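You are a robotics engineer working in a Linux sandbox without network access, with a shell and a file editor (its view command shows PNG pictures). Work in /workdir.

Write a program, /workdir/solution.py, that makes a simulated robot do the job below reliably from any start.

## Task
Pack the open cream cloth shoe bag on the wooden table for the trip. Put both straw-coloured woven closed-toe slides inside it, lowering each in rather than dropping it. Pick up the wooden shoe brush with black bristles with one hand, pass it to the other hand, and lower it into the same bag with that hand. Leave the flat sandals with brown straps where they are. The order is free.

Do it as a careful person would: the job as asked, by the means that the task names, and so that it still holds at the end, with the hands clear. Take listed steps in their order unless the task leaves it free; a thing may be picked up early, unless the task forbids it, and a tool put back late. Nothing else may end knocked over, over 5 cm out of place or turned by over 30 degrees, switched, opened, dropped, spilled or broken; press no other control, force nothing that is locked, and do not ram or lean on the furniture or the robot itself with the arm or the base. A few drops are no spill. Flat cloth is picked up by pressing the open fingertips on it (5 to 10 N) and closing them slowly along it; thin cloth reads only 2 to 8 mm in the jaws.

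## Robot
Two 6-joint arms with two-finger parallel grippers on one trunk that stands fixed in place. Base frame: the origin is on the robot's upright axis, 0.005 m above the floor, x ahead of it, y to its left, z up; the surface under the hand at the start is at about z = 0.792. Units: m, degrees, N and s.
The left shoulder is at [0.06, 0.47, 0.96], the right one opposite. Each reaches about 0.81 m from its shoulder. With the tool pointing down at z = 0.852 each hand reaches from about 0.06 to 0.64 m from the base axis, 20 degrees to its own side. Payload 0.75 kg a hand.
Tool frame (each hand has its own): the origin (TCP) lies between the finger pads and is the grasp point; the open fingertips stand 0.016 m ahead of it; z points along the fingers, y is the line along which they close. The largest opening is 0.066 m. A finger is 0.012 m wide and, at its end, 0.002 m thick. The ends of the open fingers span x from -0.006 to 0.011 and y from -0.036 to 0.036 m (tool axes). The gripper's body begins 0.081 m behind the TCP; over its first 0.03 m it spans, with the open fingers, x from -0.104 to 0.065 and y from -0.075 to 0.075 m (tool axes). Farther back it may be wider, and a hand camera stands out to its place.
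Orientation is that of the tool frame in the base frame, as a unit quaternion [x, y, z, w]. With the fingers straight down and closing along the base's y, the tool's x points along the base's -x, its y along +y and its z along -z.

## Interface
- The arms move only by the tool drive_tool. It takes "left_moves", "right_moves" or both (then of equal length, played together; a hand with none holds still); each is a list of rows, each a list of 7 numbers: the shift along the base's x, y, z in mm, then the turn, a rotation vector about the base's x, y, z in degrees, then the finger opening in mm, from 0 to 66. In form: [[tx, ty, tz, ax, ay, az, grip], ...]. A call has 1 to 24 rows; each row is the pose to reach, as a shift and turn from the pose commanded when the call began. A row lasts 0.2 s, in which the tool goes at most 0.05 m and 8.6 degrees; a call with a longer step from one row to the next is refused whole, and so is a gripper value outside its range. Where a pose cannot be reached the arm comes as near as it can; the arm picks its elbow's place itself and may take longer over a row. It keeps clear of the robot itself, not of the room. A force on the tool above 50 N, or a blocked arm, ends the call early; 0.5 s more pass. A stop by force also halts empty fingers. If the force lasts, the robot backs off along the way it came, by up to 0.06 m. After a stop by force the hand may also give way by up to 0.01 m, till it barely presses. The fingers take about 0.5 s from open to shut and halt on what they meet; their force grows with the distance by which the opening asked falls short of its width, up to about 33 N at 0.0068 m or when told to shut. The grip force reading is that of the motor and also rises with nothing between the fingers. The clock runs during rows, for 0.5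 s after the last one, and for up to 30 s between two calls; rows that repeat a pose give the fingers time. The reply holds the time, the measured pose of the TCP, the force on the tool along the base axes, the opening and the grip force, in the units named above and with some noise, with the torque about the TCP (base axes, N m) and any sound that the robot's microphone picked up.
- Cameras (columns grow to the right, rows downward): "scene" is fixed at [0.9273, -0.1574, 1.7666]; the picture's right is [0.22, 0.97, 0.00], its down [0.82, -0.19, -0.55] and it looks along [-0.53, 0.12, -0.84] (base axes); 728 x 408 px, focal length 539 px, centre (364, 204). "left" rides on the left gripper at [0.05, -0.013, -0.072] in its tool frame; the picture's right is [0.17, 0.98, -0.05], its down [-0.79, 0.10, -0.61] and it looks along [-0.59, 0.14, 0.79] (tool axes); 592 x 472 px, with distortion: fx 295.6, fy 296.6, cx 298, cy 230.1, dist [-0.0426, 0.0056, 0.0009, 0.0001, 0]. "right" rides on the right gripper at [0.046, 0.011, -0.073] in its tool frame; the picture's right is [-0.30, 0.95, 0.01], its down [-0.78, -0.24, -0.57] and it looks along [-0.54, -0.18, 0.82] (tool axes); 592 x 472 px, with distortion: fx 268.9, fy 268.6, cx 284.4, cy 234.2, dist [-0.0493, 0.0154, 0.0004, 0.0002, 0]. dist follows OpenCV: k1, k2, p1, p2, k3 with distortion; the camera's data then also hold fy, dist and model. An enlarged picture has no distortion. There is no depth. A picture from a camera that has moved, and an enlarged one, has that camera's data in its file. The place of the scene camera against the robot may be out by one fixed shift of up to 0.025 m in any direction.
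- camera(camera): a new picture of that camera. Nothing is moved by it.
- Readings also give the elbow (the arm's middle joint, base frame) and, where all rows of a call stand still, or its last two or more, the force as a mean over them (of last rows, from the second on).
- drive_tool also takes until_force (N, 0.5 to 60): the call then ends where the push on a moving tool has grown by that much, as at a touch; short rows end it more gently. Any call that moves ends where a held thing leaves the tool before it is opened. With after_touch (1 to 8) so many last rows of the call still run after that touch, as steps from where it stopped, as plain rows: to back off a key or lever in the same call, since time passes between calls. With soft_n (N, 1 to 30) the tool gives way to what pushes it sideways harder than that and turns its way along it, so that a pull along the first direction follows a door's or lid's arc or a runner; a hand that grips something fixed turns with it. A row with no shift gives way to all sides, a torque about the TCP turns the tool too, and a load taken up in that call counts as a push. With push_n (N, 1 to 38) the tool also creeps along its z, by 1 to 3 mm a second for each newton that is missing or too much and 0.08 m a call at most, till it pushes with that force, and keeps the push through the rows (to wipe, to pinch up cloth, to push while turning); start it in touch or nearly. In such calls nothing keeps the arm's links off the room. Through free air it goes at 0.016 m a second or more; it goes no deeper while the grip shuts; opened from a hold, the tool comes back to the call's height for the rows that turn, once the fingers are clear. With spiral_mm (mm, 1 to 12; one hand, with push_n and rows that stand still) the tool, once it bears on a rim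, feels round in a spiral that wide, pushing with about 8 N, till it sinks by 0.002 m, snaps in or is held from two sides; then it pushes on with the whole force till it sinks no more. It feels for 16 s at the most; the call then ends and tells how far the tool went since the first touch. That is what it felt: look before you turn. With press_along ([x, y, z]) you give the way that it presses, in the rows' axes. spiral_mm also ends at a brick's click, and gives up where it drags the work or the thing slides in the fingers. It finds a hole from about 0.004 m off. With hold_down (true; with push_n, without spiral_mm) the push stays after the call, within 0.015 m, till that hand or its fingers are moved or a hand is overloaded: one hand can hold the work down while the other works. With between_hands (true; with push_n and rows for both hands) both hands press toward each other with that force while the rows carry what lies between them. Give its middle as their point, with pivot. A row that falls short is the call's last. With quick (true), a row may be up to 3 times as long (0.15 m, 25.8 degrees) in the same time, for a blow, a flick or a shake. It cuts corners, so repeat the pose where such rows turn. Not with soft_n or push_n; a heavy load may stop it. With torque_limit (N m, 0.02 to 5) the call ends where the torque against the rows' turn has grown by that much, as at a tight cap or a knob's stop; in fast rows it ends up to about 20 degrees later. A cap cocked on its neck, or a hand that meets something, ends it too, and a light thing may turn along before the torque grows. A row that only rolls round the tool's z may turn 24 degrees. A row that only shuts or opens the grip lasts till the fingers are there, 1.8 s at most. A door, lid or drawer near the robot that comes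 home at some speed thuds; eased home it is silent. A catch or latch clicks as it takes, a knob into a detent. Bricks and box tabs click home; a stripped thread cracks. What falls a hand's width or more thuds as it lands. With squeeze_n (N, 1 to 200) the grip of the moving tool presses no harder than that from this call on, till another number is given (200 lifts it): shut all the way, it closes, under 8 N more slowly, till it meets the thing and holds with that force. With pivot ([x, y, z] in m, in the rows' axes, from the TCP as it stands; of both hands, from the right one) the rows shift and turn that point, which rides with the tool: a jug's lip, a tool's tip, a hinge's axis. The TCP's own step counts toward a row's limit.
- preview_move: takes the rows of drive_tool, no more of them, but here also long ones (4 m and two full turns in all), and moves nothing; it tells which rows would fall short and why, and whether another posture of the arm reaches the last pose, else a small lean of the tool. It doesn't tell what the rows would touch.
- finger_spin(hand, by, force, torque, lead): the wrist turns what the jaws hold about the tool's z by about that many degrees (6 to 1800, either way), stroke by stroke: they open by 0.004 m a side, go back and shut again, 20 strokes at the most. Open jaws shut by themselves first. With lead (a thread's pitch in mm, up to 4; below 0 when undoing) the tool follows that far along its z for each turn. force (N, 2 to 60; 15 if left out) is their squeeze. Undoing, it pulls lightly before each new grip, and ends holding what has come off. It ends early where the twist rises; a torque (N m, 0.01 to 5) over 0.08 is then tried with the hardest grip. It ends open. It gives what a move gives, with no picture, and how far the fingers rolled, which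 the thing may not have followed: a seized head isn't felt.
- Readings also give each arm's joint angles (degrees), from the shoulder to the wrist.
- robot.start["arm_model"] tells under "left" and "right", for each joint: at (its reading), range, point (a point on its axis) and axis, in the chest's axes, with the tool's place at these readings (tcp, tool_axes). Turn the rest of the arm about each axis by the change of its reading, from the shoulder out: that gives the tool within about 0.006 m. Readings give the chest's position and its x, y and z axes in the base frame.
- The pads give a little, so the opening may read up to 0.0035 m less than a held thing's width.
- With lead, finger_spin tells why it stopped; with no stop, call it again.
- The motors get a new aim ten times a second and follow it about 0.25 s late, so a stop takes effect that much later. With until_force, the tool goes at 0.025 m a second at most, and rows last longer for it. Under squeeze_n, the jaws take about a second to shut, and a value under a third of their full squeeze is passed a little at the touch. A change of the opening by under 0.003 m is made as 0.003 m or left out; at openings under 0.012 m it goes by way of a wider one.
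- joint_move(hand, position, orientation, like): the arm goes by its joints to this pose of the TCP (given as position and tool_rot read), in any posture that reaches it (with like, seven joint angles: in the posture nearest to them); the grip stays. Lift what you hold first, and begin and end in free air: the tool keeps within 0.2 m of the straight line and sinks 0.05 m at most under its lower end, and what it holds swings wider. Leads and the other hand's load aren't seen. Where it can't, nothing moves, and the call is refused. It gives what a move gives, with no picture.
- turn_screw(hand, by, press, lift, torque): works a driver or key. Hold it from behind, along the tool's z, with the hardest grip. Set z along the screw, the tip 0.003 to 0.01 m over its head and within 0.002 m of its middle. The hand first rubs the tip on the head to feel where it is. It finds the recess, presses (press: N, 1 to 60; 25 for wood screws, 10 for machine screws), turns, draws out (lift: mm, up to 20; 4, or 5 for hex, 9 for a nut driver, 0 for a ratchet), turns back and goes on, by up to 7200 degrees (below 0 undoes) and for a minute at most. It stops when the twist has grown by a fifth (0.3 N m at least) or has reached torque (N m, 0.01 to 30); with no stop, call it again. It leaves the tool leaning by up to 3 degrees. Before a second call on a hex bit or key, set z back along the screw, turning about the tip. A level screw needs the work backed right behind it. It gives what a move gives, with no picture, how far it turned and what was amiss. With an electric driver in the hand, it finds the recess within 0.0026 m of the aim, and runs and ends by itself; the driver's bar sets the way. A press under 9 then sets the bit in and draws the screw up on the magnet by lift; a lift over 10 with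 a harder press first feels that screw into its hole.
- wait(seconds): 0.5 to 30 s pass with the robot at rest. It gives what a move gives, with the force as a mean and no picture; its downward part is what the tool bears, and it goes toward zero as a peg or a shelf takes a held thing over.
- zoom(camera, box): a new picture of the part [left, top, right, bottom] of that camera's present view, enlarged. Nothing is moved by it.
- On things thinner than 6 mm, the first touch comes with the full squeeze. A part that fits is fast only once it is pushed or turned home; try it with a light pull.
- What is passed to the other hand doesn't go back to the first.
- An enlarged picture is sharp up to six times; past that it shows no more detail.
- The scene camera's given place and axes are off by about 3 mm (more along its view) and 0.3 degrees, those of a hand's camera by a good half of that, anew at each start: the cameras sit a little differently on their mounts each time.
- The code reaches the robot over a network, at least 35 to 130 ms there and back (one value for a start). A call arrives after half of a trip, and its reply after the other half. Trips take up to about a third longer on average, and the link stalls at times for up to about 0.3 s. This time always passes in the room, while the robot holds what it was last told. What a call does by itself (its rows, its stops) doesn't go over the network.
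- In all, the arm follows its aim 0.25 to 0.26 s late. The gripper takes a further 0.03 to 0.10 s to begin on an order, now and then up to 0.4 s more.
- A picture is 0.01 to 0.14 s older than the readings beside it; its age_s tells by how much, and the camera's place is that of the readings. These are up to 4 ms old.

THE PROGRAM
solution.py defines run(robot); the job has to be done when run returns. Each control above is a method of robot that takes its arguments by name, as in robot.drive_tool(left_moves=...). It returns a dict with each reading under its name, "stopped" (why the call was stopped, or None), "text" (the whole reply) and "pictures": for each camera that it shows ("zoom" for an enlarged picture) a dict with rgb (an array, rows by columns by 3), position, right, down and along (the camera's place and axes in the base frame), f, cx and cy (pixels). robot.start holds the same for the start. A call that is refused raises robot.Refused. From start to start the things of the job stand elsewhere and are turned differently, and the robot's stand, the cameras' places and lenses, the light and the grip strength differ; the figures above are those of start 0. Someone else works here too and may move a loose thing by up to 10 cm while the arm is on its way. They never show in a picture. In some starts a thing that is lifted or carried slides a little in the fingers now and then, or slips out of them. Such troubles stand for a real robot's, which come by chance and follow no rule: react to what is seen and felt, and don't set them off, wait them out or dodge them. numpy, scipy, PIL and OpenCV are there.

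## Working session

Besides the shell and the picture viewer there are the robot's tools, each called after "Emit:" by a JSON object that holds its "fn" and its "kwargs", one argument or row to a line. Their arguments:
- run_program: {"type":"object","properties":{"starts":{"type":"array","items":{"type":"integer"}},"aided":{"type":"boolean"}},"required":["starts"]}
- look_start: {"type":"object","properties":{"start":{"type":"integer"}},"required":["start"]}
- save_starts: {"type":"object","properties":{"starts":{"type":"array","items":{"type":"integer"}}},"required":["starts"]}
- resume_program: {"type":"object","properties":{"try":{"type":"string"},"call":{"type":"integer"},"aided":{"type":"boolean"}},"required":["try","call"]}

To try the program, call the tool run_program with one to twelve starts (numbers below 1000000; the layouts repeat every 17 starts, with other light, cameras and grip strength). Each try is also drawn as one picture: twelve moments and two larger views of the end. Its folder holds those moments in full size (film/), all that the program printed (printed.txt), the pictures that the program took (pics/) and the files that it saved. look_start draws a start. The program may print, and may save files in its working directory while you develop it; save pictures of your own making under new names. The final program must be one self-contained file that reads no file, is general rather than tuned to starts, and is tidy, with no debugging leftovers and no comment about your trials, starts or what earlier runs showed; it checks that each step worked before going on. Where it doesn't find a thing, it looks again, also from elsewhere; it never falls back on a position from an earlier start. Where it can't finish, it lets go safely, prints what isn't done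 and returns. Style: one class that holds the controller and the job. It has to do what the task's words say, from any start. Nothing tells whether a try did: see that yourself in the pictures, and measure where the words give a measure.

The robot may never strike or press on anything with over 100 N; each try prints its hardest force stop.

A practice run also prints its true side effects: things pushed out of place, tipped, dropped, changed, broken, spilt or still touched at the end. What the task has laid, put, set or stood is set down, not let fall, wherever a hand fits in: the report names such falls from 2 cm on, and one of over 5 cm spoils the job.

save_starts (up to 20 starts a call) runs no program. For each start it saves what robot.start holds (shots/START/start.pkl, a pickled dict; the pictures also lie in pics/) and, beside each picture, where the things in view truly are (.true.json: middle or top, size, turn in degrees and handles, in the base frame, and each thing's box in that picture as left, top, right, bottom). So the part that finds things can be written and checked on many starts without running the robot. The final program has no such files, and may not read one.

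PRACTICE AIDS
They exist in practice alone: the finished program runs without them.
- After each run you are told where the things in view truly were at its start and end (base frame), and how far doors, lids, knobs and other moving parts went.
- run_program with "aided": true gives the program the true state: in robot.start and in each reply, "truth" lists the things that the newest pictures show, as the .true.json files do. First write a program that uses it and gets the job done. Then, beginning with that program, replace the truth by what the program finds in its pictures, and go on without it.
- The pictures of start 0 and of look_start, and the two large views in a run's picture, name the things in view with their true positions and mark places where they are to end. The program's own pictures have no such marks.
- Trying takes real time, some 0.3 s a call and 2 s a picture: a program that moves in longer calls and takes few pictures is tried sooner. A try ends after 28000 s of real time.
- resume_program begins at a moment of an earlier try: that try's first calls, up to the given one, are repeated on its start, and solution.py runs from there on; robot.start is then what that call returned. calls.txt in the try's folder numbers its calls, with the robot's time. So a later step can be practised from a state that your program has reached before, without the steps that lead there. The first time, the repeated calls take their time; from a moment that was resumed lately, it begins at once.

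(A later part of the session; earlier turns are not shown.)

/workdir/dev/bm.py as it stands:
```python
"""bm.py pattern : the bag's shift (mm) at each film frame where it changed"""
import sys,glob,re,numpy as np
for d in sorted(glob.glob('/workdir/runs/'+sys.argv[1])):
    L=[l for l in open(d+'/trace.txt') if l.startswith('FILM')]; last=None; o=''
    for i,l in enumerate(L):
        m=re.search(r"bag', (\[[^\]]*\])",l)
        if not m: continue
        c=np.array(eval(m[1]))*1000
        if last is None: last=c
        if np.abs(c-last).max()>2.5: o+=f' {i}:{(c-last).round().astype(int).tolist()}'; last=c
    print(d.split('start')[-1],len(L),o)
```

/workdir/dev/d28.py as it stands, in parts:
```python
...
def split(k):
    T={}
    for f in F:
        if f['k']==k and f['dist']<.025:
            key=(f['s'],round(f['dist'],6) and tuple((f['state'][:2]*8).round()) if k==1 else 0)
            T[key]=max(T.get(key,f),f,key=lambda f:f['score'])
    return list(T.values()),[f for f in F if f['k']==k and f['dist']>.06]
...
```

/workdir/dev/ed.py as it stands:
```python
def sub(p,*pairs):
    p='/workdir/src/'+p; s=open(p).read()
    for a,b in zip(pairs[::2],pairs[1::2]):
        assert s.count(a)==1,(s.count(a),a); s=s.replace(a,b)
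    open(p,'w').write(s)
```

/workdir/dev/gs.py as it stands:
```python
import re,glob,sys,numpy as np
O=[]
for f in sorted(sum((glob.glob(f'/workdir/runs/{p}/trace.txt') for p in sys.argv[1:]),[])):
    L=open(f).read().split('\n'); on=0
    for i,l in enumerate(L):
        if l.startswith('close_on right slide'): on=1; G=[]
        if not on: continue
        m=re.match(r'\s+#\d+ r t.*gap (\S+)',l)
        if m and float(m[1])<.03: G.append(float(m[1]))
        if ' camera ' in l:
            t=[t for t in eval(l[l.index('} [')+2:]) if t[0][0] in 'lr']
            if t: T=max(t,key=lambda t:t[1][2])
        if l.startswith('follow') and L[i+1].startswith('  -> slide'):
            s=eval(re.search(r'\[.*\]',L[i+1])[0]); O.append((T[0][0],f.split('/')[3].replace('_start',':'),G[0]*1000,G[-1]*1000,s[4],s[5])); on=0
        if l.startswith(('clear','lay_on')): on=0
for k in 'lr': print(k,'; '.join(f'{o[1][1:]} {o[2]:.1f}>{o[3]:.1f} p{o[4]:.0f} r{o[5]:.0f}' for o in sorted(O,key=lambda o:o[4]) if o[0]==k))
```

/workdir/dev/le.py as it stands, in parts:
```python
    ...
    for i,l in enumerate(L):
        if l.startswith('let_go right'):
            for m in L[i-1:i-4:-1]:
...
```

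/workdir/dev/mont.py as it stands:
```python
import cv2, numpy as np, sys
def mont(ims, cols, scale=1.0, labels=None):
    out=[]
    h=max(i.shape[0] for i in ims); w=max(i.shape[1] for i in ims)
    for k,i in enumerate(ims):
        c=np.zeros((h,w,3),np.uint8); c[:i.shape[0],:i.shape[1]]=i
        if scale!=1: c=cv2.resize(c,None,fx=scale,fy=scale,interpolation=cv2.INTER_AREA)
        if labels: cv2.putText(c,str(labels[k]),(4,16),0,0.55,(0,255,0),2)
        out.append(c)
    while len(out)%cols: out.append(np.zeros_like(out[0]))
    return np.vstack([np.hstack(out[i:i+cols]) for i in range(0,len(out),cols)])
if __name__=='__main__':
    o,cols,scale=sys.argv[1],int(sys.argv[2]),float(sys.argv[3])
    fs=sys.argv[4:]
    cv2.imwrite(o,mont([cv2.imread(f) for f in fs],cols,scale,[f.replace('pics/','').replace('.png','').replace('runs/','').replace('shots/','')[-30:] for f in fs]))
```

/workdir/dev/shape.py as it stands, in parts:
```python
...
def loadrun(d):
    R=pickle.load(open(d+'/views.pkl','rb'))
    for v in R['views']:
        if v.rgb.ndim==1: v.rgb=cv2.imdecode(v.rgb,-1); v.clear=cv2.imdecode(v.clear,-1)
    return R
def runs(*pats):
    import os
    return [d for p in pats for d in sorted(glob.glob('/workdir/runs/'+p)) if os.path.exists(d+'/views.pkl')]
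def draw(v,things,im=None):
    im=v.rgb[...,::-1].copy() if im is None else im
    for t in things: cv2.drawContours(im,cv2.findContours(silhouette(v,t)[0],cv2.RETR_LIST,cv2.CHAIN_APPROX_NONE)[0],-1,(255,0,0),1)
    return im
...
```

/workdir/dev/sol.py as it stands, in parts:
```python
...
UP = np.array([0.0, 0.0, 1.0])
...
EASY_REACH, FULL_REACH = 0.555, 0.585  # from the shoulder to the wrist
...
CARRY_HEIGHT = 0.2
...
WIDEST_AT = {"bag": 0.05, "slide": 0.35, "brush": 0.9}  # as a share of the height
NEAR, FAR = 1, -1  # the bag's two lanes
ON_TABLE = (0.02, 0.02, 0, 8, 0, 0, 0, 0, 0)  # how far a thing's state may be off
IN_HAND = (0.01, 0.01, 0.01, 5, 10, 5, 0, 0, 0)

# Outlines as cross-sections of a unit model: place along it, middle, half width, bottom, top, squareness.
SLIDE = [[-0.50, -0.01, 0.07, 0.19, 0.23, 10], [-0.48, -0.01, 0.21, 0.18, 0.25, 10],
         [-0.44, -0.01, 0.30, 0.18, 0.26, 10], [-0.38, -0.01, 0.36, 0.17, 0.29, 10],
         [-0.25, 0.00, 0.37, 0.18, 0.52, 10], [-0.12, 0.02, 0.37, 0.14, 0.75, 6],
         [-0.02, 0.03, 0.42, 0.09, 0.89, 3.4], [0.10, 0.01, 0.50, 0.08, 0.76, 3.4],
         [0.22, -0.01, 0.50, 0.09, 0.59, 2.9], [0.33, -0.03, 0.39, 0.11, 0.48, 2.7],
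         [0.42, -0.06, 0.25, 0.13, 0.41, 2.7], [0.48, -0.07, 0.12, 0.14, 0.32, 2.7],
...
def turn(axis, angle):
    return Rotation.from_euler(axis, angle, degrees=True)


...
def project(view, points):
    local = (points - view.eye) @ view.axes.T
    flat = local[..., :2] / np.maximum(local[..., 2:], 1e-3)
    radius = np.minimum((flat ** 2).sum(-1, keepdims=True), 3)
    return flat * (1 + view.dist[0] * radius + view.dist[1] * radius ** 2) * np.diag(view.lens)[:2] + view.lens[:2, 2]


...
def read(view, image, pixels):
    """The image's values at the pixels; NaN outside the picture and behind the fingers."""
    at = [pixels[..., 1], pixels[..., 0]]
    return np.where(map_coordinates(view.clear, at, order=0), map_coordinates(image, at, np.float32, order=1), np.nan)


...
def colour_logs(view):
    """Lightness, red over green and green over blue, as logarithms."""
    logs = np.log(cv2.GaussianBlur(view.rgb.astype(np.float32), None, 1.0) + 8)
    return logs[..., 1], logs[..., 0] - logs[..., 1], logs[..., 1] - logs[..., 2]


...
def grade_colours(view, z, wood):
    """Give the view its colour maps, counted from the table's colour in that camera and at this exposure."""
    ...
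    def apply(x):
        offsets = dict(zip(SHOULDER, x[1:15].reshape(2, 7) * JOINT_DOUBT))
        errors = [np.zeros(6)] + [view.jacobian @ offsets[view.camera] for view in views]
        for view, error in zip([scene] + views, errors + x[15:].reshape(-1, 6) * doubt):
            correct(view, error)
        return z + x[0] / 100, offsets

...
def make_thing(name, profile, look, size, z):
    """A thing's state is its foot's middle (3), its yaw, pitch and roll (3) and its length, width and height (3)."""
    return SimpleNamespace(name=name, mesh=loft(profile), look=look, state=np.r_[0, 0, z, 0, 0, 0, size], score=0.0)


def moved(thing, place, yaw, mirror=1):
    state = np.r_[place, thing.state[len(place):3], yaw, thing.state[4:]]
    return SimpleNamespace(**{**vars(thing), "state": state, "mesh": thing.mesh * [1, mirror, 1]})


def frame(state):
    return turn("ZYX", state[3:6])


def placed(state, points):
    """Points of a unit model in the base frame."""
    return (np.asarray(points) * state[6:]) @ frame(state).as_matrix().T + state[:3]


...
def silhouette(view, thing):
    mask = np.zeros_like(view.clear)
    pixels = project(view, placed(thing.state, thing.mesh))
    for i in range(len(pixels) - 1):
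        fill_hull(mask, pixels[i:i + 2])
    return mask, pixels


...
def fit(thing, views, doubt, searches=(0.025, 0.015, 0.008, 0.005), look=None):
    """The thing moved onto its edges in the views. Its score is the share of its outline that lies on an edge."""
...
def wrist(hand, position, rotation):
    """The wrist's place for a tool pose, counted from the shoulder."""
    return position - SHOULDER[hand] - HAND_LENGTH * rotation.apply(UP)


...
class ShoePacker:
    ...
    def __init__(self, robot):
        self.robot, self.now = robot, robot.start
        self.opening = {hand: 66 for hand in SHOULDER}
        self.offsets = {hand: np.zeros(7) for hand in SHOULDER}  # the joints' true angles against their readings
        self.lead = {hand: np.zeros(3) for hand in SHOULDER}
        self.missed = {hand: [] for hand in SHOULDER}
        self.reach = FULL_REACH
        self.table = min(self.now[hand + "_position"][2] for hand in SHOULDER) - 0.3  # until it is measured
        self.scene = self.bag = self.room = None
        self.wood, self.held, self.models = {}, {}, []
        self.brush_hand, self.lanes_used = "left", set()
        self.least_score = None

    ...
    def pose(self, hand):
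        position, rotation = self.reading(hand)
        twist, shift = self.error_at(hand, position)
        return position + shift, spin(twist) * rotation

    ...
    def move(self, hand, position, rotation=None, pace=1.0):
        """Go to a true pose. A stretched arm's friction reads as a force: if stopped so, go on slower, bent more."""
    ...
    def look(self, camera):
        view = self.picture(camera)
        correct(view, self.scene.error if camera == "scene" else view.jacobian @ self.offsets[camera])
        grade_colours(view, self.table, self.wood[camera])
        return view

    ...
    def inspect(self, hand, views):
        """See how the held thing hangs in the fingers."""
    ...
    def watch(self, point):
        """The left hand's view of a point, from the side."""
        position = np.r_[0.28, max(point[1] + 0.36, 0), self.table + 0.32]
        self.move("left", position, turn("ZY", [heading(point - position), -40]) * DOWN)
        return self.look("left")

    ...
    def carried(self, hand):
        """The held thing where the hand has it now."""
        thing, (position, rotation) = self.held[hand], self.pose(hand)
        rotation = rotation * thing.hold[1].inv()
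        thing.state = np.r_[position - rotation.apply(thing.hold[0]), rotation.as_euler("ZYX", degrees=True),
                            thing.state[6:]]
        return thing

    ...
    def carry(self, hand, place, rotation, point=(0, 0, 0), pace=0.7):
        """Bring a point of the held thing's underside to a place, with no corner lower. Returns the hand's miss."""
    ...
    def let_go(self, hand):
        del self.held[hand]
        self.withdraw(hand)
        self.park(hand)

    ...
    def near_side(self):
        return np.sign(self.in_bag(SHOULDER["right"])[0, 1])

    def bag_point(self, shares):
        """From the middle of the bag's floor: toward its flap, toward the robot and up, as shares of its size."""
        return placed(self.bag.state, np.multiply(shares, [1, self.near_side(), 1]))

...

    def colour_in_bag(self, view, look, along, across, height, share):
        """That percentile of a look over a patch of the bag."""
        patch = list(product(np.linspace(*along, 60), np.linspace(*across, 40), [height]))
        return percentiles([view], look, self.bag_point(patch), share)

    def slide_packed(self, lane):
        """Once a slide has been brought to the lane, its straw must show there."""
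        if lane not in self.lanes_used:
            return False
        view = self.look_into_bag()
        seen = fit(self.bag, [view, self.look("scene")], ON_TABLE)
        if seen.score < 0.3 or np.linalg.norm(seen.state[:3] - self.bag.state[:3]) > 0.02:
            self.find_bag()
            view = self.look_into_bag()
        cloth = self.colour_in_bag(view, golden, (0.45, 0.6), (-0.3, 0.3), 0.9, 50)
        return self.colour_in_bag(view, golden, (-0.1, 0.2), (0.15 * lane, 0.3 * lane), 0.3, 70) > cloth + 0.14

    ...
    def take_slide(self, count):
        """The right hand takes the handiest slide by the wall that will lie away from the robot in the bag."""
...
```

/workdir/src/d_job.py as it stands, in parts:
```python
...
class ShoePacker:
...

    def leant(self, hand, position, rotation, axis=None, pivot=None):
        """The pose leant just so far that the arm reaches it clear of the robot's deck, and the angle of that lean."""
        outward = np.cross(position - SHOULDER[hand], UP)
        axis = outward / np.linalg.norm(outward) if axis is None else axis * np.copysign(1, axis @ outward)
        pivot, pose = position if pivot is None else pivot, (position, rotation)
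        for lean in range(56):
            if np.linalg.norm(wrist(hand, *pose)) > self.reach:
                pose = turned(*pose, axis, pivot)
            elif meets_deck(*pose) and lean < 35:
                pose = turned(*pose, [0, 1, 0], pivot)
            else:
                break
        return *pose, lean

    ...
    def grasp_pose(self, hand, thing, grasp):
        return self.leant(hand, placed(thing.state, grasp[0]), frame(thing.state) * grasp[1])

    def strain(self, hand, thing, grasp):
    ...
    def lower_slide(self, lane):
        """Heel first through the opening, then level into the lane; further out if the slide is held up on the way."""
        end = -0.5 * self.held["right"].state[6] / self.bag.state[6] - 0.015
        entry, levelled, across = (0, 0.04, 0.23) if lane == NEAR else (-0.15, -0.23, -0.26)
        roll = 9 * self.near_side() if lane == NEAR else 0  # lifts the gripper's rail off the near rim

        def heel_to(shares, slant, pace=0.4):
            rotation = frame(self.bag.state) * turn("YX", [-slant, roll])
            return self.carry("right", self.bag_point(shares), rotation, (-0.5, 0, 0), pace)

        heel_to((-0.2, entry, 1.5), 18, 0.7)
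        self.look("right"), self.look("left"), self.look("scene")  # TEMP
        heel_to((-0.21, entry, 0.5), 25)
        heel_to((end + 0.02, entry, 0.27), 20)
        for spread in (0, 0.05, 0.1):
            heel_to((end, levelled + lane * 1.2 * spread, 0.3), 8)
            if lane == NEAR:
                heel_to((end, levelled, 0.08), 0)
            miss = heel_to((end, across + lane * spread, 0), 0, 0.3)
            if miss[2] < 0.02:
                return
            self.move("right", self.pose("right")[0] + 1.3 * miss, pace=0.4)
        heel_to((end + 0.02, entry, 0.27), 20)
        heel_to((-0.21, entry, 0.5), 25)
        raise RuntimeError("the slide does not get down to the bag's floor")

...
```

```bash
cd /workdir/dev && python3 - <<'E'
from ed import sub
sub('d_job.py','''    def leant(self, hand, position, rotation, axis=None, pivot=None):''','''    def leant(self, hand, position, rotation, axis=None, pivot=None, reach=FULL_REACH):''',
'''wrist(hand, *pose)) > self.reach:''','''wrist(hand, *pose)) > min(reach, self.reach):''',
'''        return self.leant(hand, placed(thing.state, grasp[0]), frame(thing.state) * grasp[1])
''','''        reach = EASY_REACH if thing.name == "slide" else FULL_REACH
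        return self.leant(hand, placed(thing.state, grasp[0]), frame(thing.state) * grasp[1], reach=reach)
''','''(0, 0.04, 0.23) if''','''(0, 0.05, 0.21) if''','''                heel_to((end, levelled, 0.08), 0)
''','''                heel_to((end, 0.09, 0.14), 1)
                heel_to((end, across, 0.13), 1)
''')
E
sh build.sh film
```

```text
(no output)
```

Emit:
{"fn": "run_program", "kwargs": {
  "starts": [161,169,170,168,160,167],
  "aided": true
}}

```text
start 161: the program ran to its end; ended at 533 s after 255 calls; force stops 0; side effects: none; picture: runs/050_start161/film.png
truly, at the start (base frame, m): left woven slide middle [0.431, -0.422, 0.837], turned -78.0 degrees; shoe bag middle [0.724, -0.155, 0.841]; right woven slide middle [0.44, -0.124, 0.837], turned -103.0 degrees; shoe brush middle [0.597, 0.23, 0.827], turned 59.0 degrees; trinket box lid middle [0.607, 0.481, 0.889], turned 159.0 degrees; trinket box middle [0.607, 0.481, 0.84], turned 159.0 degrees; lid middle [0.535, -0.642, 1.03], turned -130.0 degrees
truly, at the end (base frame, m): left woven slide middle [0.672, -0.253, 0.837], turned 98.0 degrees; shoe bag middle [0.722, -0.155, 0.842]; right woven slide middle [0.783, -0.248, 0.837], turned 100.0 degrees; shoe brush middle [0.76, -0.345, 0.849], turned 174.0 degrees; lid middle [0.535, -0.642, 1.03], turned -130.0 degrees; trinket box lid middle [0.607, 0.481, 0.889], turned 159.0 degrees; water bottle middle [0.535, -0.642, 0.919], turned -130.0 degrees
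truly, parts that move: wash case lid turns from 0 (shut) to 110 (open) degrees: -0 at the start, -0 to -0 on the way, -0 at the end

start 169: the program ran to its end; ended at 542 s after 278 calls; force stops 0; side effects: none; picture: runs/050_start169/film.png
truly, at the start (base frame, m): left woven slide middle [0.453, -0.184, 0.833], turned 93.0 degrees; shoe bag middle [0.709, -0.13, 0.836]; right woven slide middle [0.333, -0.043, 0.833], turned 84.0 degrees; shoe brush middle [0.592, 0.24, 0.822], turned 67.0 degrees
truly, at the end (base frame, m): left woven slide middle [0.769, -0.224, 0.834], turned 98.0 degrees; shoe bag middle [0.708, -0.13, 0.836]; right woven slide middle [0.668, -0.233, 0.834], turned 95.0 degrees; shoe brush middle [0.746, -0.316, 0.846], turned 3.0 degrees; trinket box lid middle [0.573, 0.454, 0.883], turned 4.0 degrees; trinket box middle [0.573, 0.454, 0.834], turned 4.0 degrees
truly, parts that move: wash case lid turns from 0 (shut) to 110 (open) degrees: -0 at the start, -0 to -0 on the way, -0 at the end

start 170: the program ran to its end; ended at 699 s after 339 calls; force stops 0; side effects: none; picture: runs/050_start170/film.png
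truly, at the start (base frame, m): left woven slide middle [0.367, -0.362, 0.822], turned -48.0 degrees; shoe bag middle [0.671, -0.094, 0.827]; right woven slide middle [0.407, 0.032, 0.822], turned 152.0 degrees; shoe brush middle [0.558, 0.292, 0.813], turned 75.0 degrees
truly, at the end (base frame, m): left woven slide middle [0.619, -0.188, 0.822], turned 87.0 degrees; shoe bag middle [0.666, -0.095, 0.827]; right woven slide middle [0.716, -0.197, 0.822], turned 88.0 degrees; shoe brush middle [0.677, -0.283, 0.835], turned -10.0 degrees
truly, parts that move: wash case lid turns from 0 (shut) to 110 (open) degrees: -0 at the start, -0 to -0 on the way, -0 at the end
While packing the brush: the brush is no longer where it was

start 168: the program ran to its end; ended at 579 s after 285 calls; force stops 0; side effects: none; picture: runs/050_start168/film.png
truly, at the start (base frame, m): left woven slide middle [0.297, -0.325, 0.82], turned -94.0 degrees; shoe bag middle [0.677, -0.18, 0.822]; right woven slide middle [0.403, -0.014, 0.82], turned -127.0 degrees; shoe brush middle [0.596, 0.25, 0.807], turned 146.0 degrees
truly, at the end (base frame, m): left woven slide middle [0.623, -0.267, 0.821], turned 83.0 degrees; shoe bag middle [0.678, -0.178, 0.822]; right woven slide middle [0.718, -0.277, 0.82], turned 86.0 degrees; shoe brush middle [0.681, -0.362, 0.83], turned -9.0 degrees
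truly, parts that move: wash case lid turns from 0 (shut) to 110 (open) degrees: -0 at the start, -0 to -0 on the way, -0 at the end

start 160: the program ran to its end; ended at 606 s after 302 calls; force stops 0; side effects: none; picture: runs/050_start160/film.png
truly, at the start (base frame, m): left woven slide middle [0.33, -0.062, 0.75], turned 173.0 degrees; shoe bag middle [0.578, -0.029, 0.752]; right woven slide middle [0.229, 0.146, 0.75], turned 94.0 degrees; shoe brush middle [0.454, 0.356, 0.738], turned -63.0 degrees; lid middle [0.619, 0.427, 0.857], turned 109.0 degrees; travel bottle cap middle [0.548, 0.549, 0.817], turned -166.0 degrees; deodorant can middle [0.619, 0.427, 0.793], turned 109.0 degrees; travel bottle middle [0.548, 0.549, 0.769], turned -166.0 degrees
truly, at the end (base frame, m): left woven slide middle [0.534, -0.125, 0.751], turned 86.0 degrees; shoe bag middle [0.572, -0.04, 0.75]; right woven slide middle [0.623, -0.119, 0.751], turned 89.0 degrees; shoe brush middle [0.601, -0.206, 0.761], turned 178.0 degrees; travel bottle cap middle [0.548, 0.549, 0.817], turned -166.0 degrees; left sandal plait middle [0.527, -0.351, 0.732], its own corners [[0.523, -0.407, 0.73], [0.539, -0.406, 0.73], [0.536, -0.351, 0.73], [0.519, -0.352, 0.73]], 77% lying open; right sandal plait middle [0.529, -0.531, 0.732], its own corners [[0.541, -0.476, 0.73], [0.524, -0.475, 0.73], [0.521, -0.53, 0.73], [0.538, -0.531, 0.73]], 75% lying open
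truly, parts that move: wash case lid turns from 0 (shut) to 110 (open) degrees: -0 at the start, -0 to -0 on the way, -0 at the end
While packing the first slide: the slide is no longer where it was

start 167: the program ran to its end; ended at 590 s after 281 calls; force stops 0; side effects: none; picture: runs/050_start167/film.png
truly, at the start (base frame, m): left woven slide middle [0.373, -0.353, 0.83], turned 99.0 degrees; shoe bag middle [0.676, -0.125, 0.835]; right woven slide middle [0.297, 0.167, 0.83], turned -79.0 degrees; shoe brush middle [0.643, 0.212, 0.821], turned 3.0 degrees
truly, at the end (base frame, m): left woven slide middle [0.645, -0.224, 0.83], turned 97.0 degrees; shoe bag middle [0.676, -0.126, 0.835]; right woven slide middle [0.741, -0.215, 0.834], turned 94.0 degrees; shoe brush middle [0.719, -0.307, 0.848], turned 167.0 degrees
truly, parts that move: wash case lid turns from 0 (shut) to 110 (open) degrees: -0 at the start, -0 to -0 on the way, -0 at the end
```

```bash
cd /workdir/dev && python3 bm.py '050_*'; python3 gs.py '049*' '050*'; python3 fp.py 050_start160:2,5,6,9,12,13,14,17 050_start161:5,6,14,17 050_start169:6,14,15,17 050_start167:6,14,15,17
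```

```text
160 25  5:[-8, 0, 0] 12:[0, -10, -1]
161 25  6:[-3, 0, 0]
167 25 
168 25 
169 25 
170 25  14:[-4, 0, 0]
l 50:169 7.6>7.6 p-1 r4; 50:167 8.9>8.9 p-1 r7; 50:170 8.5>8.5 p-0 r7; 49:310 8.8>8.8 p0 r7; 49:301 8.0>7.8 p0 r7; 49:161 10.5>8.4 p2 r6; 50:161 10.2>8.4 p2 r6; 50:168 8.4>7.6 p3 r8; 50:160 8.1>8.1 p5 r5
r 50:167 6.3>6.3 p-2 r10; 50:170 6.4>6.2 p-1 r7; 50:169 6.1>6.1 p-1 r6; 50:168 6.6>6.6 p-1 r7; 50:160 6.3>6.3 p-1 r6; 49:301 6.5>6.3 p1 r10; 49:310 7.8>7.3 p1 r10; 50:161 6.3>6.3 p3 r9; 49:161 6.6>6.3 p3 r10
```

View /tmp/a.jpg

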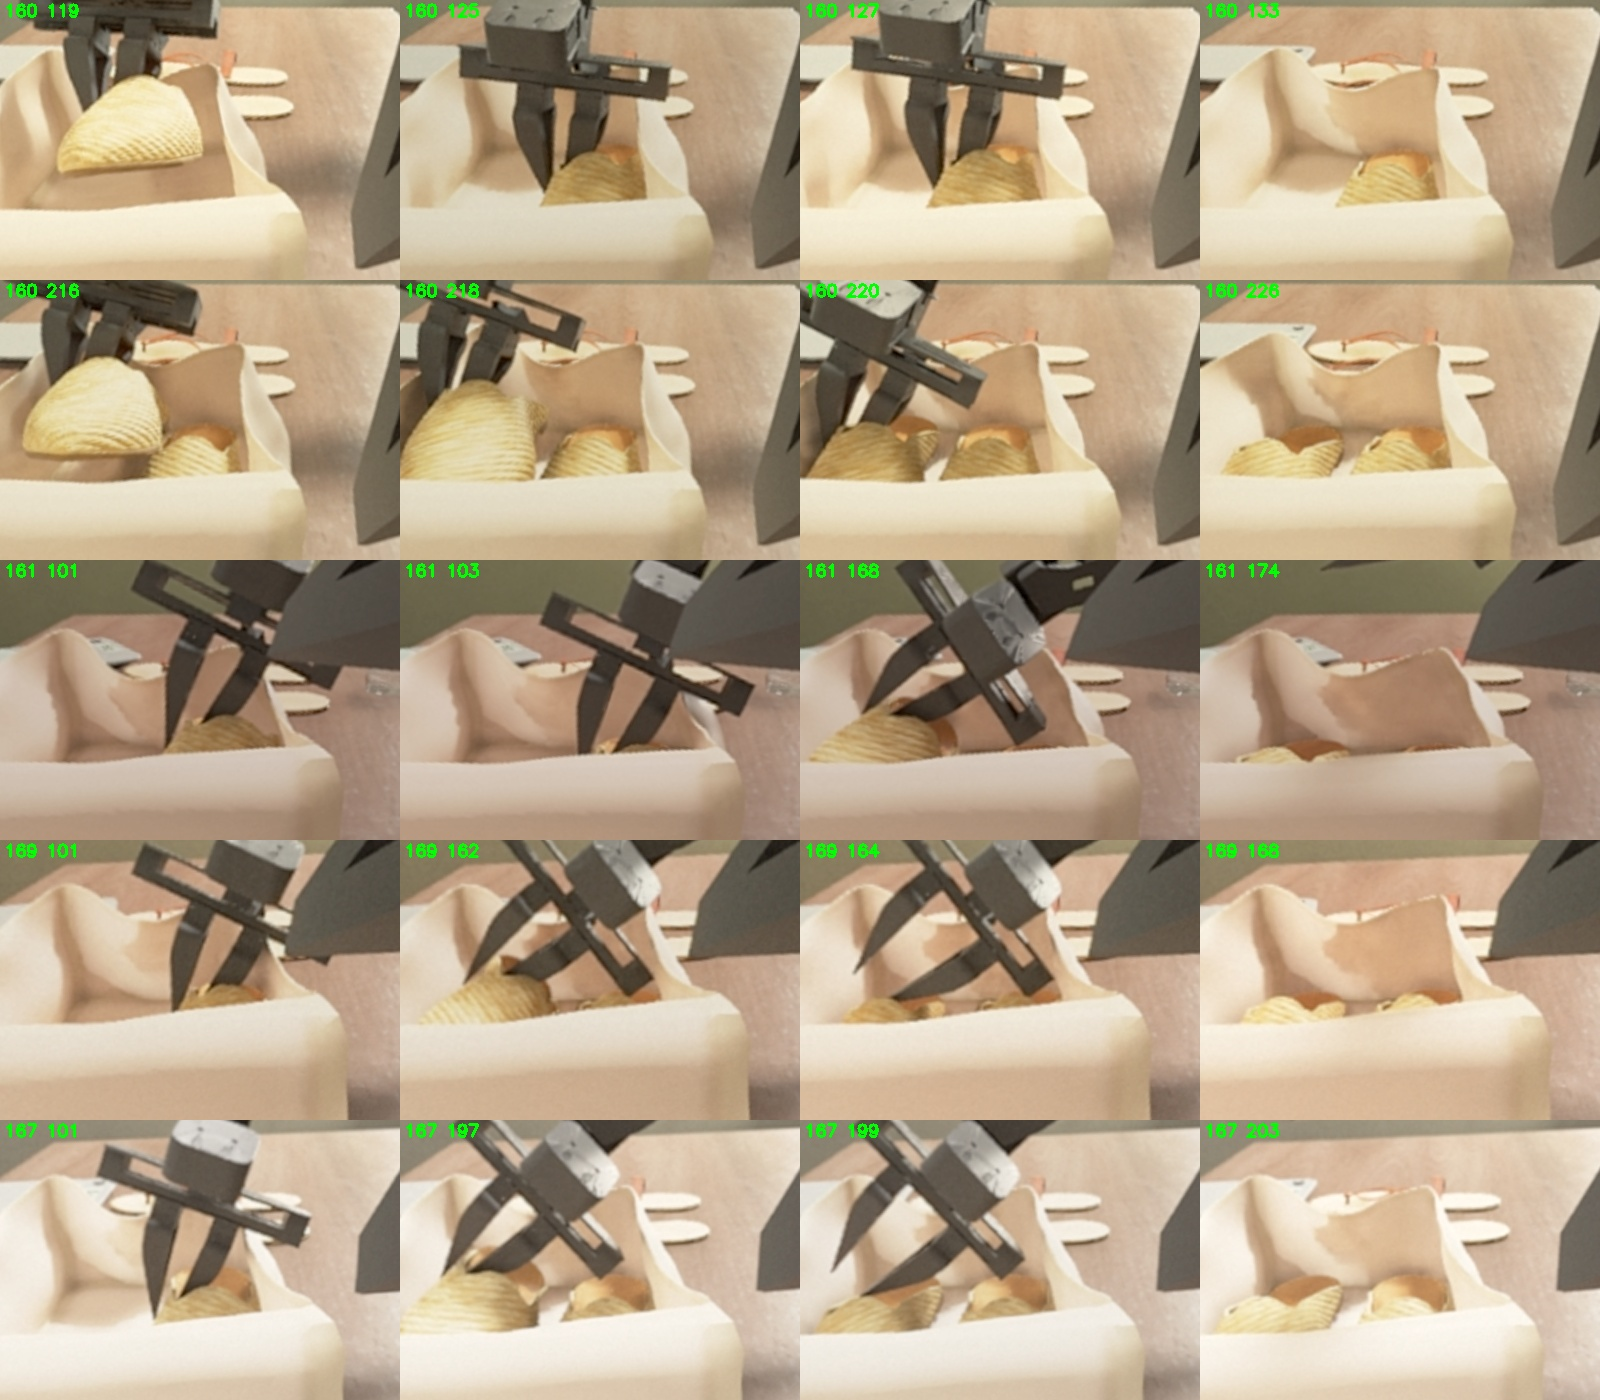

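```bash
cd /workdir/dev && cat > rel.py <<'E'
"""rel.py pats : fall of the thing's centre at release (film builds)"""
import re,glob,sys
for f in sorted(sum((glob.glob(f'/workdir/runs/{p}/trace.txt') for p in sys.argv[1:]),[])):
    T={}; out=[]; before=None
    for l in open(f):
        if ' camera ' in l:
            T.update({t[0]:t for t in eval(l[l.index('} [')+2:])})
        if l.startswith('let_go right'): before=dict(T)
        if l.startswith('colour_in_bag') and before:
            out+=[f"{k[:5]} {1000*(before[k][1][2]-t[1][2]):.0f}mm {before[k][3]}>{t[3]};" for k,t in T.items() if k in before and abs(before[k][1][2]-t[1][2])>.0015]; before=None; out.append('|')
    print(f.split('/')[3],*out)
E
python3 rel.py '049*' '050*'
cat > d37.py <<'E'
from shape import *
import sys,re
ims=[]
for d in runs('047*','050*'):
    R=loadrun(d); V=R['views']; table=R['table']; out=[]
    for i,v in enumerate(V):
        if v.name=='right' and 'right' in v.held and v.held['right'][6]>.2:
            st=v.held['right']; t=min((t for t in v.T.values() if 'woven' in t['name']),key=lambda t:np.linalg.norm(t['centre']-st[:3]))
            th=moved(make_thing('slide',SLIDE,straw,st[6:],table),[],0,1 if t['name'][0]=='l' else -1); th.state=st.copy(); th.hold=(frame(st).inv().apply(v.pivot+v.error[3:]-st[:3]),)
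            grade_colours(v,table,v.wood)
            pts=placed(st,list(product(np.linspace(-.3,-.12,20),np.linspace(-.1,.2,10),[.2])))
            y=read(v,v.yellow,project(v,pts)); li=read(v,v.light,project(v,pts))
            a=fit(th,[v],IN_HAND,(.012,.008,.005),own_colours)
            out.append(f"{t['name'][0]} y{np.nanmedian(y):.2f} l{np.nanmedian(li):.1f} n{np.isfinite(y).mean():.1f} p{a.state[4]-st[4]:.0f} s{a.score:.2f}|"); ims.append(draw(v,[a]))
    print(d.split('/')[-1],*out,flush=True)
cv2.imwrite('/tmp/a.jpg',mont(ims[:24],6,.5))
E
python3 d37.py
```

```text
049_start161 left  5mm 7>0; | right 13mm 28>7; | shoe  10mm 15>22; |
049_start301 left  8mm 6>0; | right 15mm 22>0; | shoe  14mm 11>24; |
049_start310 left  2mm 2>0; | right 17mm 23>0; | shoe  10mm 11>23; |
050_start160 left  9mm 6>0; | right 13mm 6>0; | shoe  14mm 16>26; |
050_start161 left  7mm 8>0; | right 25mm 40>0; | shoe  14mm 13>21; |
050_start167 left  9mm 4>0; | right 19mm 31>5; | shoe  10mm 12>23; |
050_start168 left  6mm 5>0; | right 12mm 19>0; | shoe  10mm 15>25; |
050_start169 right 6mm 10>0; | left  21mm 42>0; | shoe  11mm 13>23; |
050_start170 left  13mm 2>0; | right 17mm 23>0; | shoe  14mm 13>23; |
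047_start143 l y0.45 l0.2 n0.7 p2 s0.16| l y0.43 l-0.1 n0.7 p2 s0.20| r y0.44 l0.1 n0.7 p1 s0.20| r y0.44 l-0.3 n0.7 p-1 s0.24|
047_start149 l y0.42 l-0.1 n0.5 p2 s0.24| l y0.41 l-0.5 n0.5 p1 s0.20| r y0.41 l-0.1 n0.5 p0 s0.20| r y0.40 l-0.4 n0.5 p-1 s0.16|
047_start213 l y0.45 l0.2 n0.4 p2 s0.12| l y0.42 l0.1 n0.4 p-2 s0.16| r y0.44 l0.2 n0.5 p-1 s0.12| r y0.44 l0.0 n0.5 p1 s0.20|
047_start301 l y0.39 l0.1 n0.3 p1 s0.36| l y0.37 l0.1 n0.3 p-2 s0.20| r y0.40 l-0.0 n0.3 p2 s0.32| r y0.39 l-0.3 n0.3 p-3 s0.28|
047_start302 l y0.43 l-0.0 n0.6 p1 s0.16| l y0.39 l-0.1 n0.6 p2 s0.16| r y0.45 l-0.2 n0.8 p2 s0.48| r y0.45 l-0.4 n0.8 p1 s0.52|
047_start310 l y0.59 l-0.0 n0.5 p1 s0.24| l y0.49 l-0.0 n0.5 p1 s0.24| r y0.56 l0.2 n0.6 p0 s0.16| r y0.53 l-0.2 n0.6 p0 s0.12|
050_start160 l y0.57 l-0.2 n0.6 p0 s0.52| l y0.55 l-0.4 n0.7 p1 s0.48| r y0.57 l-0.2 n0.6 p-1 s0.36| r y0.53 l-0.1 n0.6 p-3 s0.36|
050_start161 l y0.58 l0.2 n0.3 p1 s0.20| l y0.53 l0.2 n0.4 p0 s0.20| r y0.58 l0.3 n0.6 p-0 s0.28| r y0.58 l0.2 n0.6 p1 s0.24|
050_start167 l y0.36 l0.2 n0.3 p2 s0.12| l y0.36 l0.7 n0.3 p-2 s0.12| r y0.36 l-0.2 n0.4 p-3 s0.24| r y0.37 l0.7 n0.4 p-2 s0.20|
050_start168 l y0.65 l0.1 n0.3 p1 s0.12| l y0.66 l0.4 n0.3 p1 s0.12| r y0.64 l0.1 n0.4 p1 s0.12| r y0.62 l0.6 n0.4 p0 s0.12|
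050_start169 r y0.37 l0.1 n0.3 p0 s0.08| r y0.34 l-0.1 n0.3 p-1 s0.08| l y0.37 l0.1 n0.2 p-0 s0.08| l y0.34 l-0.0 n0.2 p-1 s0.08|
050_start170 l y0.36 l0.1 n0.3 p1 s0.12| l y0.31 l-0.0 n0.3 p1 s0.12| r y0.36 l0.2 n0.3 p1 s0.12| r y0.32 l0.1 n0.3 p-3 s0.12|
```

View /tmp/a.jpg

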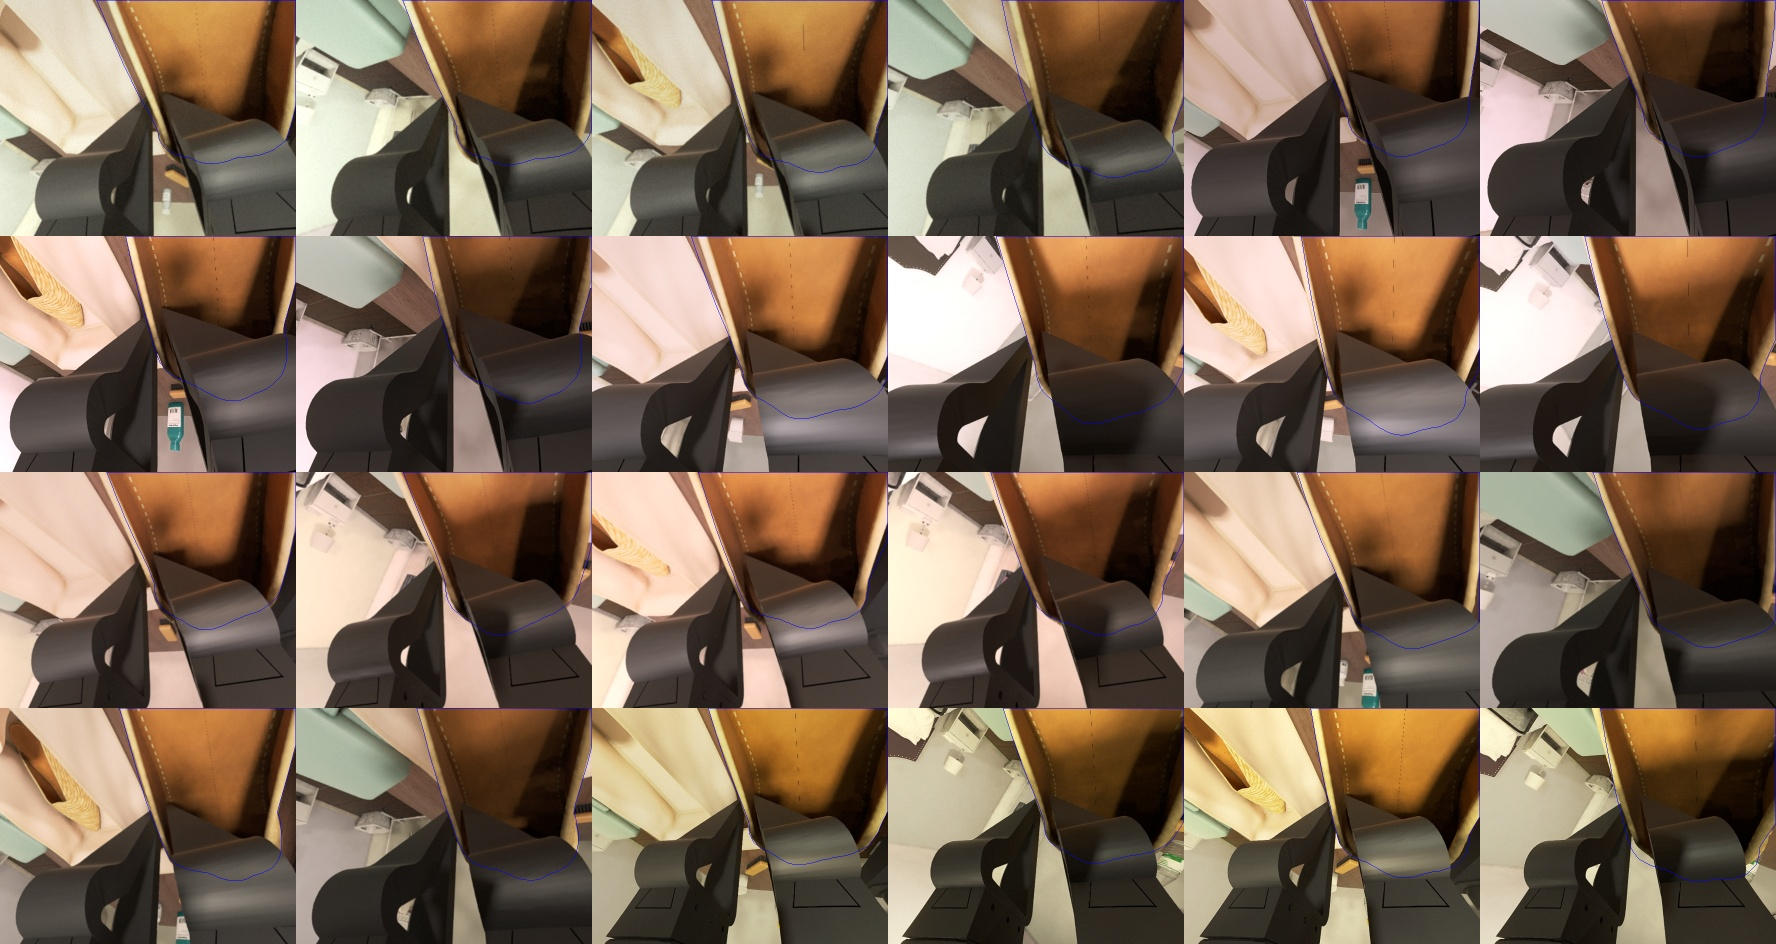

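```bash
cd /workdir/dev && cat > d38.py <<'E'
from shape import *
def corr(a,b,m):
    A,B=colour_logs(a),colour_logs(b)
    return '/'.join(f'{np.corrcoef(x[m],y[m])[0,1]:.2f}' for x,y in zip(A+(A[1]+A[2],),B+(B[1]+B[2],)))
for d in runs('047*','050*'):
    R=loadrun(d); H=[v for v in R['views'] if v.name=='right' and 'right' in v.held and v.held['right'][6]>.2]; out=[]
    for a,b in zip(H[::2],H[1::2]):
        st=a.held['right']; th=make_thing('slide',SLIDE,straw,st[6:],0); th.state=st
        m=silhouette(a,th)[0]*a.clear>0; out.append(corr(a,b,m)+f' {m.sum()//1000}k')
        if '047_start310' in d and a is H[0]: M=m
    print(d[-12:],*out)
I=[SimpleNamespace(rgb=cv2.imread(glob.glob(f'../runs/04{k}_start310/pics/*right.png')[0])[...,::-1]) for k in (1,2,3)]
print('sagged',corr(I[0],I[1],M),corr(I[0],I[2],M))
E
python3 d38.py; sed -n '/def lower_slide/,/def take_brush/p' ../src/d_job.py
```

```text
047_start143 0.89/0.79/0.85/0.87 76k 0.87/0.79/0.82/0.85 73k
047_start149 0.83/0.73/0.84/0.88 50k 0.81/0.85/0.83/0.90 54k
047_start213 0.87/0.82/0.82/0.83 80k 0.83/0.71/0.69/0.71 80k
047_start301 0.84/0.79/0.69/0.72 66k 0.81/0.81/0.79/0.80 68k
047_start302 0.85/0.79/0.77/0.83 74k 0.82/0.88/0.80/0.89 71k
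047_start310 0.91/0.76/0.84/0.84 69k 0.78/0.31/0.43/0.30 67k
050_start160 0.81/0.78/0.73/0.79 60k 0.89/0.87/0.87/0.91 61k
050_start161 0.92/0.80/0.70/0.76 76k 0.74/0.66/0.50/0.55 74k
050_start167 0.90/0.84/0.82/0.85 72k 0.85/0.76/0.78/0.79 71k
050_start168 0.86/0.81/0.77/0.81 75k 0.80/0.58/0.64/0.62 73k
050_start169 0.88/0.74/0.79/0.72 64k 0.85/0.77/0.77/0.77 64k
050_start170 0.92/0.81/0.83/0.80 81k 0.92/0.74/0.74/0.68 80k
sagged -0.27/-0.18/-0.08/-0.05 -0.40/0.17/-0.03/0.11
    def lower_slide(self, lane):
        """Heel first through the opening, then level into the lane; further out if the slide is held up on the way."""
        end = -0.5 * self.held["right"].state[6] / self.bag.state[6] - 0.015
        entry, levelled, across = (0, 0.05, 0.21) if lane == NEAR else (-0.15, -0.23, -0.26)
        roll = 9 * self.near_side() if lane == NEAR else 0  # lifts the gripper's rail off the near rim

        def heel_to(shares, slant, pace=0.4):
            rotation = frame(self.bag.state) * turn("YX", [-slant, roll])
            return self.carry("right", self.bag_point(shares), rotation, (-0.5, 0, 0), pace)

        heel_to((-0.2, entry, 1.5), 18, 0.7)
        self.look("right"), self.look("left"), self.look("scene")  # TEMP
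        heel_to((-0.21, entry, 0.5), 25)
        heel_to((end + 0.02, entry, 0.27), 20)
        for spread in (0, 0.05, 0.1):
            heel_to((end, levelled + lane * 1.2 * spread, 0.3), 8)
            if lane == NEAR:
                heel_to((end, 0.09, 0.14), 1)
                heel_to((end, across, 0.13), 1)
            miss = heel_to((end, across + lane * spread, 0), 0, 0.3)
            if miss[2] < 0.02:
                return
            self.move("right", self.pose("right")[0] + 1.3 * miss, pace=0.4)
        heel_to((end + 0.02, entry, 0.27), 20)
        heel_to((-0.21, entry, 0.5), 25)
        raise RuntimeError("the slide does not get down to the bag's floor")

    def pack_slide(self, lane):
        self.take_slide(2 if lane == NEAR else 1)
        front = self.bag_point([0, 1.15, 0])
        self.move("right", front + CARRY_HEIGHT * UP, pace=0.7)
        self.carry("right", front + 0.16 * UP, frame(self.bag.state))
        self.inspect("right", [self.watch(self.carried("right").state[:3]), self.look("scene")])
        self.look("right")  # TEMP
        self.lanes_used.add(lane)
        self.lower_slide(lane)
        self.let_go("right")

    def take_brush(self, hand):
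```

```bash
cd /workdir/dev && python3 - <<'E'
from ed import sub
s=open('../src/d_job.py').read()
old=s[s.index('    def lower_slide'):s.index('    def take_brush')]
sub('d_job.py',old,'''    def heel_to(self, lane, shares, slant, pace=0.4):
        """Bring the held slide's heel to a point of the bag, toe up by that slant. Returns the hand's miss."""
        roll = 9 * self.near_side() if lane == NEAR else 0  # lifts the gripper's rail off the near rim
        rotation = frame(self.bag.state) * turn("YX", [-slant, roll])
        return self.carry("right", self.bag_point(shares), rotation, (-0.5, 0, 0), pace)

    def bring_over_bag(self, lane):
        """The hold is inspected in front of the bag, and once more if the slide looks different over the opening."""
        front = self.bag_point([0, 1.15, 0])
        for _ in range(2):
            self.move("right", front + CARRY_HEIGHT * UP, pace=0.7)
            self.carry("right", front + 0.16 * UP, frame(self.bag.state))
            self.inspect("right", [self.watch(self.carried("right").state[:3]), self.look("scene")])
            before = self.look("right")
            within = silhouette(before, self.carried("right"))[0] * before.clear > 0
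            self.heel_to(lane, (-0.2, ENTRY[lane], 1.5), 18, 0.7)
            if np.corrcoef(before.light[within], self.look("right").light[within])[0, 1] > 0.55:
                return

    def lower_slide(self, lane):
        """Heel first through the opening, then level into the lane; further out if the slide is held up on the way."""
        end = -0.5 * self.held["right"].state[6] / self.bag.state[6] - 0.015
        way_in = [((-0.21, ENTRY[lane], 0.5), 25), ((end + 0.02, ENTRY[lane], 0.27), 20)]
        for shares, slant in way_in:
            self.heel_to(lane, shares, slant)
        for further in (0, 0.05, 0.1):
            for across, height, slant in WAY_DOWN[lane]:
                miss = self.heel_to(lane, (end, across - further, height), slant, 0.35)
            if miss[2] < 0.023:
                return
            self.move("right", self.pose("right")[0] + 1.3 * miss, pace=0.4)
        for shares, slant in reversed(way_in):
            self.heel_to(lane, shares, slant)
        raise RuntimeError("the slide does not get down to the bag's floor")

    def pack_slide(self, lane):
        self.take_slide(2 if lane == NEAR else 1)
        self.slides_taken += 1
        self.bring_over_bag(lane)
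        self.lower_slide(lane)
        self.let_go("right")

''','''        self.brush_hand, self.lanes_used = "left", set()
''','''        self.brush_hand, self.slides_taken = "left", 0
''','''        """Once a slide has been brought to the lane, its straw must show there."""
        if lane not in self.lanes_used:
''','''        """Once a slide has been taken for the lane, its straw must show there."""
        if self.slides_taken < (1 if lane == NEAR else 2):
''')
sub('a_head.py','''NEAR, FAR = 1, -1  # the bag's two lanes
''','','''# Outlines as cross''','''# The bag's two lanes and a heel's way into them: toward the robot and up, as shares of the bag's size, and slant.
# The near wall overhangs, so its lane is filled first, and sideways from the middle.
NEAR, FAR = 1, -1
ENTRY = {NEAR: 0, FAR: -0.15}
WAY_DOWN = {NEAR: [(0.05, 0.3, 8), (0.09, 0.14, 1), (0.21, 0.13, 1), (0.21, -0.03, 0)],
            FAR: [(-0.24, 0.3, 8), (-0.26, -0.03, 0)]}

# Outlines as cross''')
E
sh build.sh debug; python3 -c "import sol"; awk 'length>120' sol.py; for d in ../runs/049* ../runs/050*; do grep -A1 colour_in_bag $d/trace.txt | grep -- '->' | awk '{printf "%.2f ", $2}'; echo; done
```

```text
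0.12 0.49 0.14 0.55 -0.15 
0.17 0.36 0.18 0.39 -0.15 
0.11 0.52 0.11 0.61 -0.15 
0.18 0.55 0.18 0.57 -0.15 
0.13 0.53 0.13 0.54 -0.15 
0.13 0.36 0.13 0.37 -0.15 
0.05 0.55 0.06 0.55 -0.15 
0.17 0.43 0.17 0.42 -0.15 
0.15 0.39 0.17 0.44 -0.15 
```

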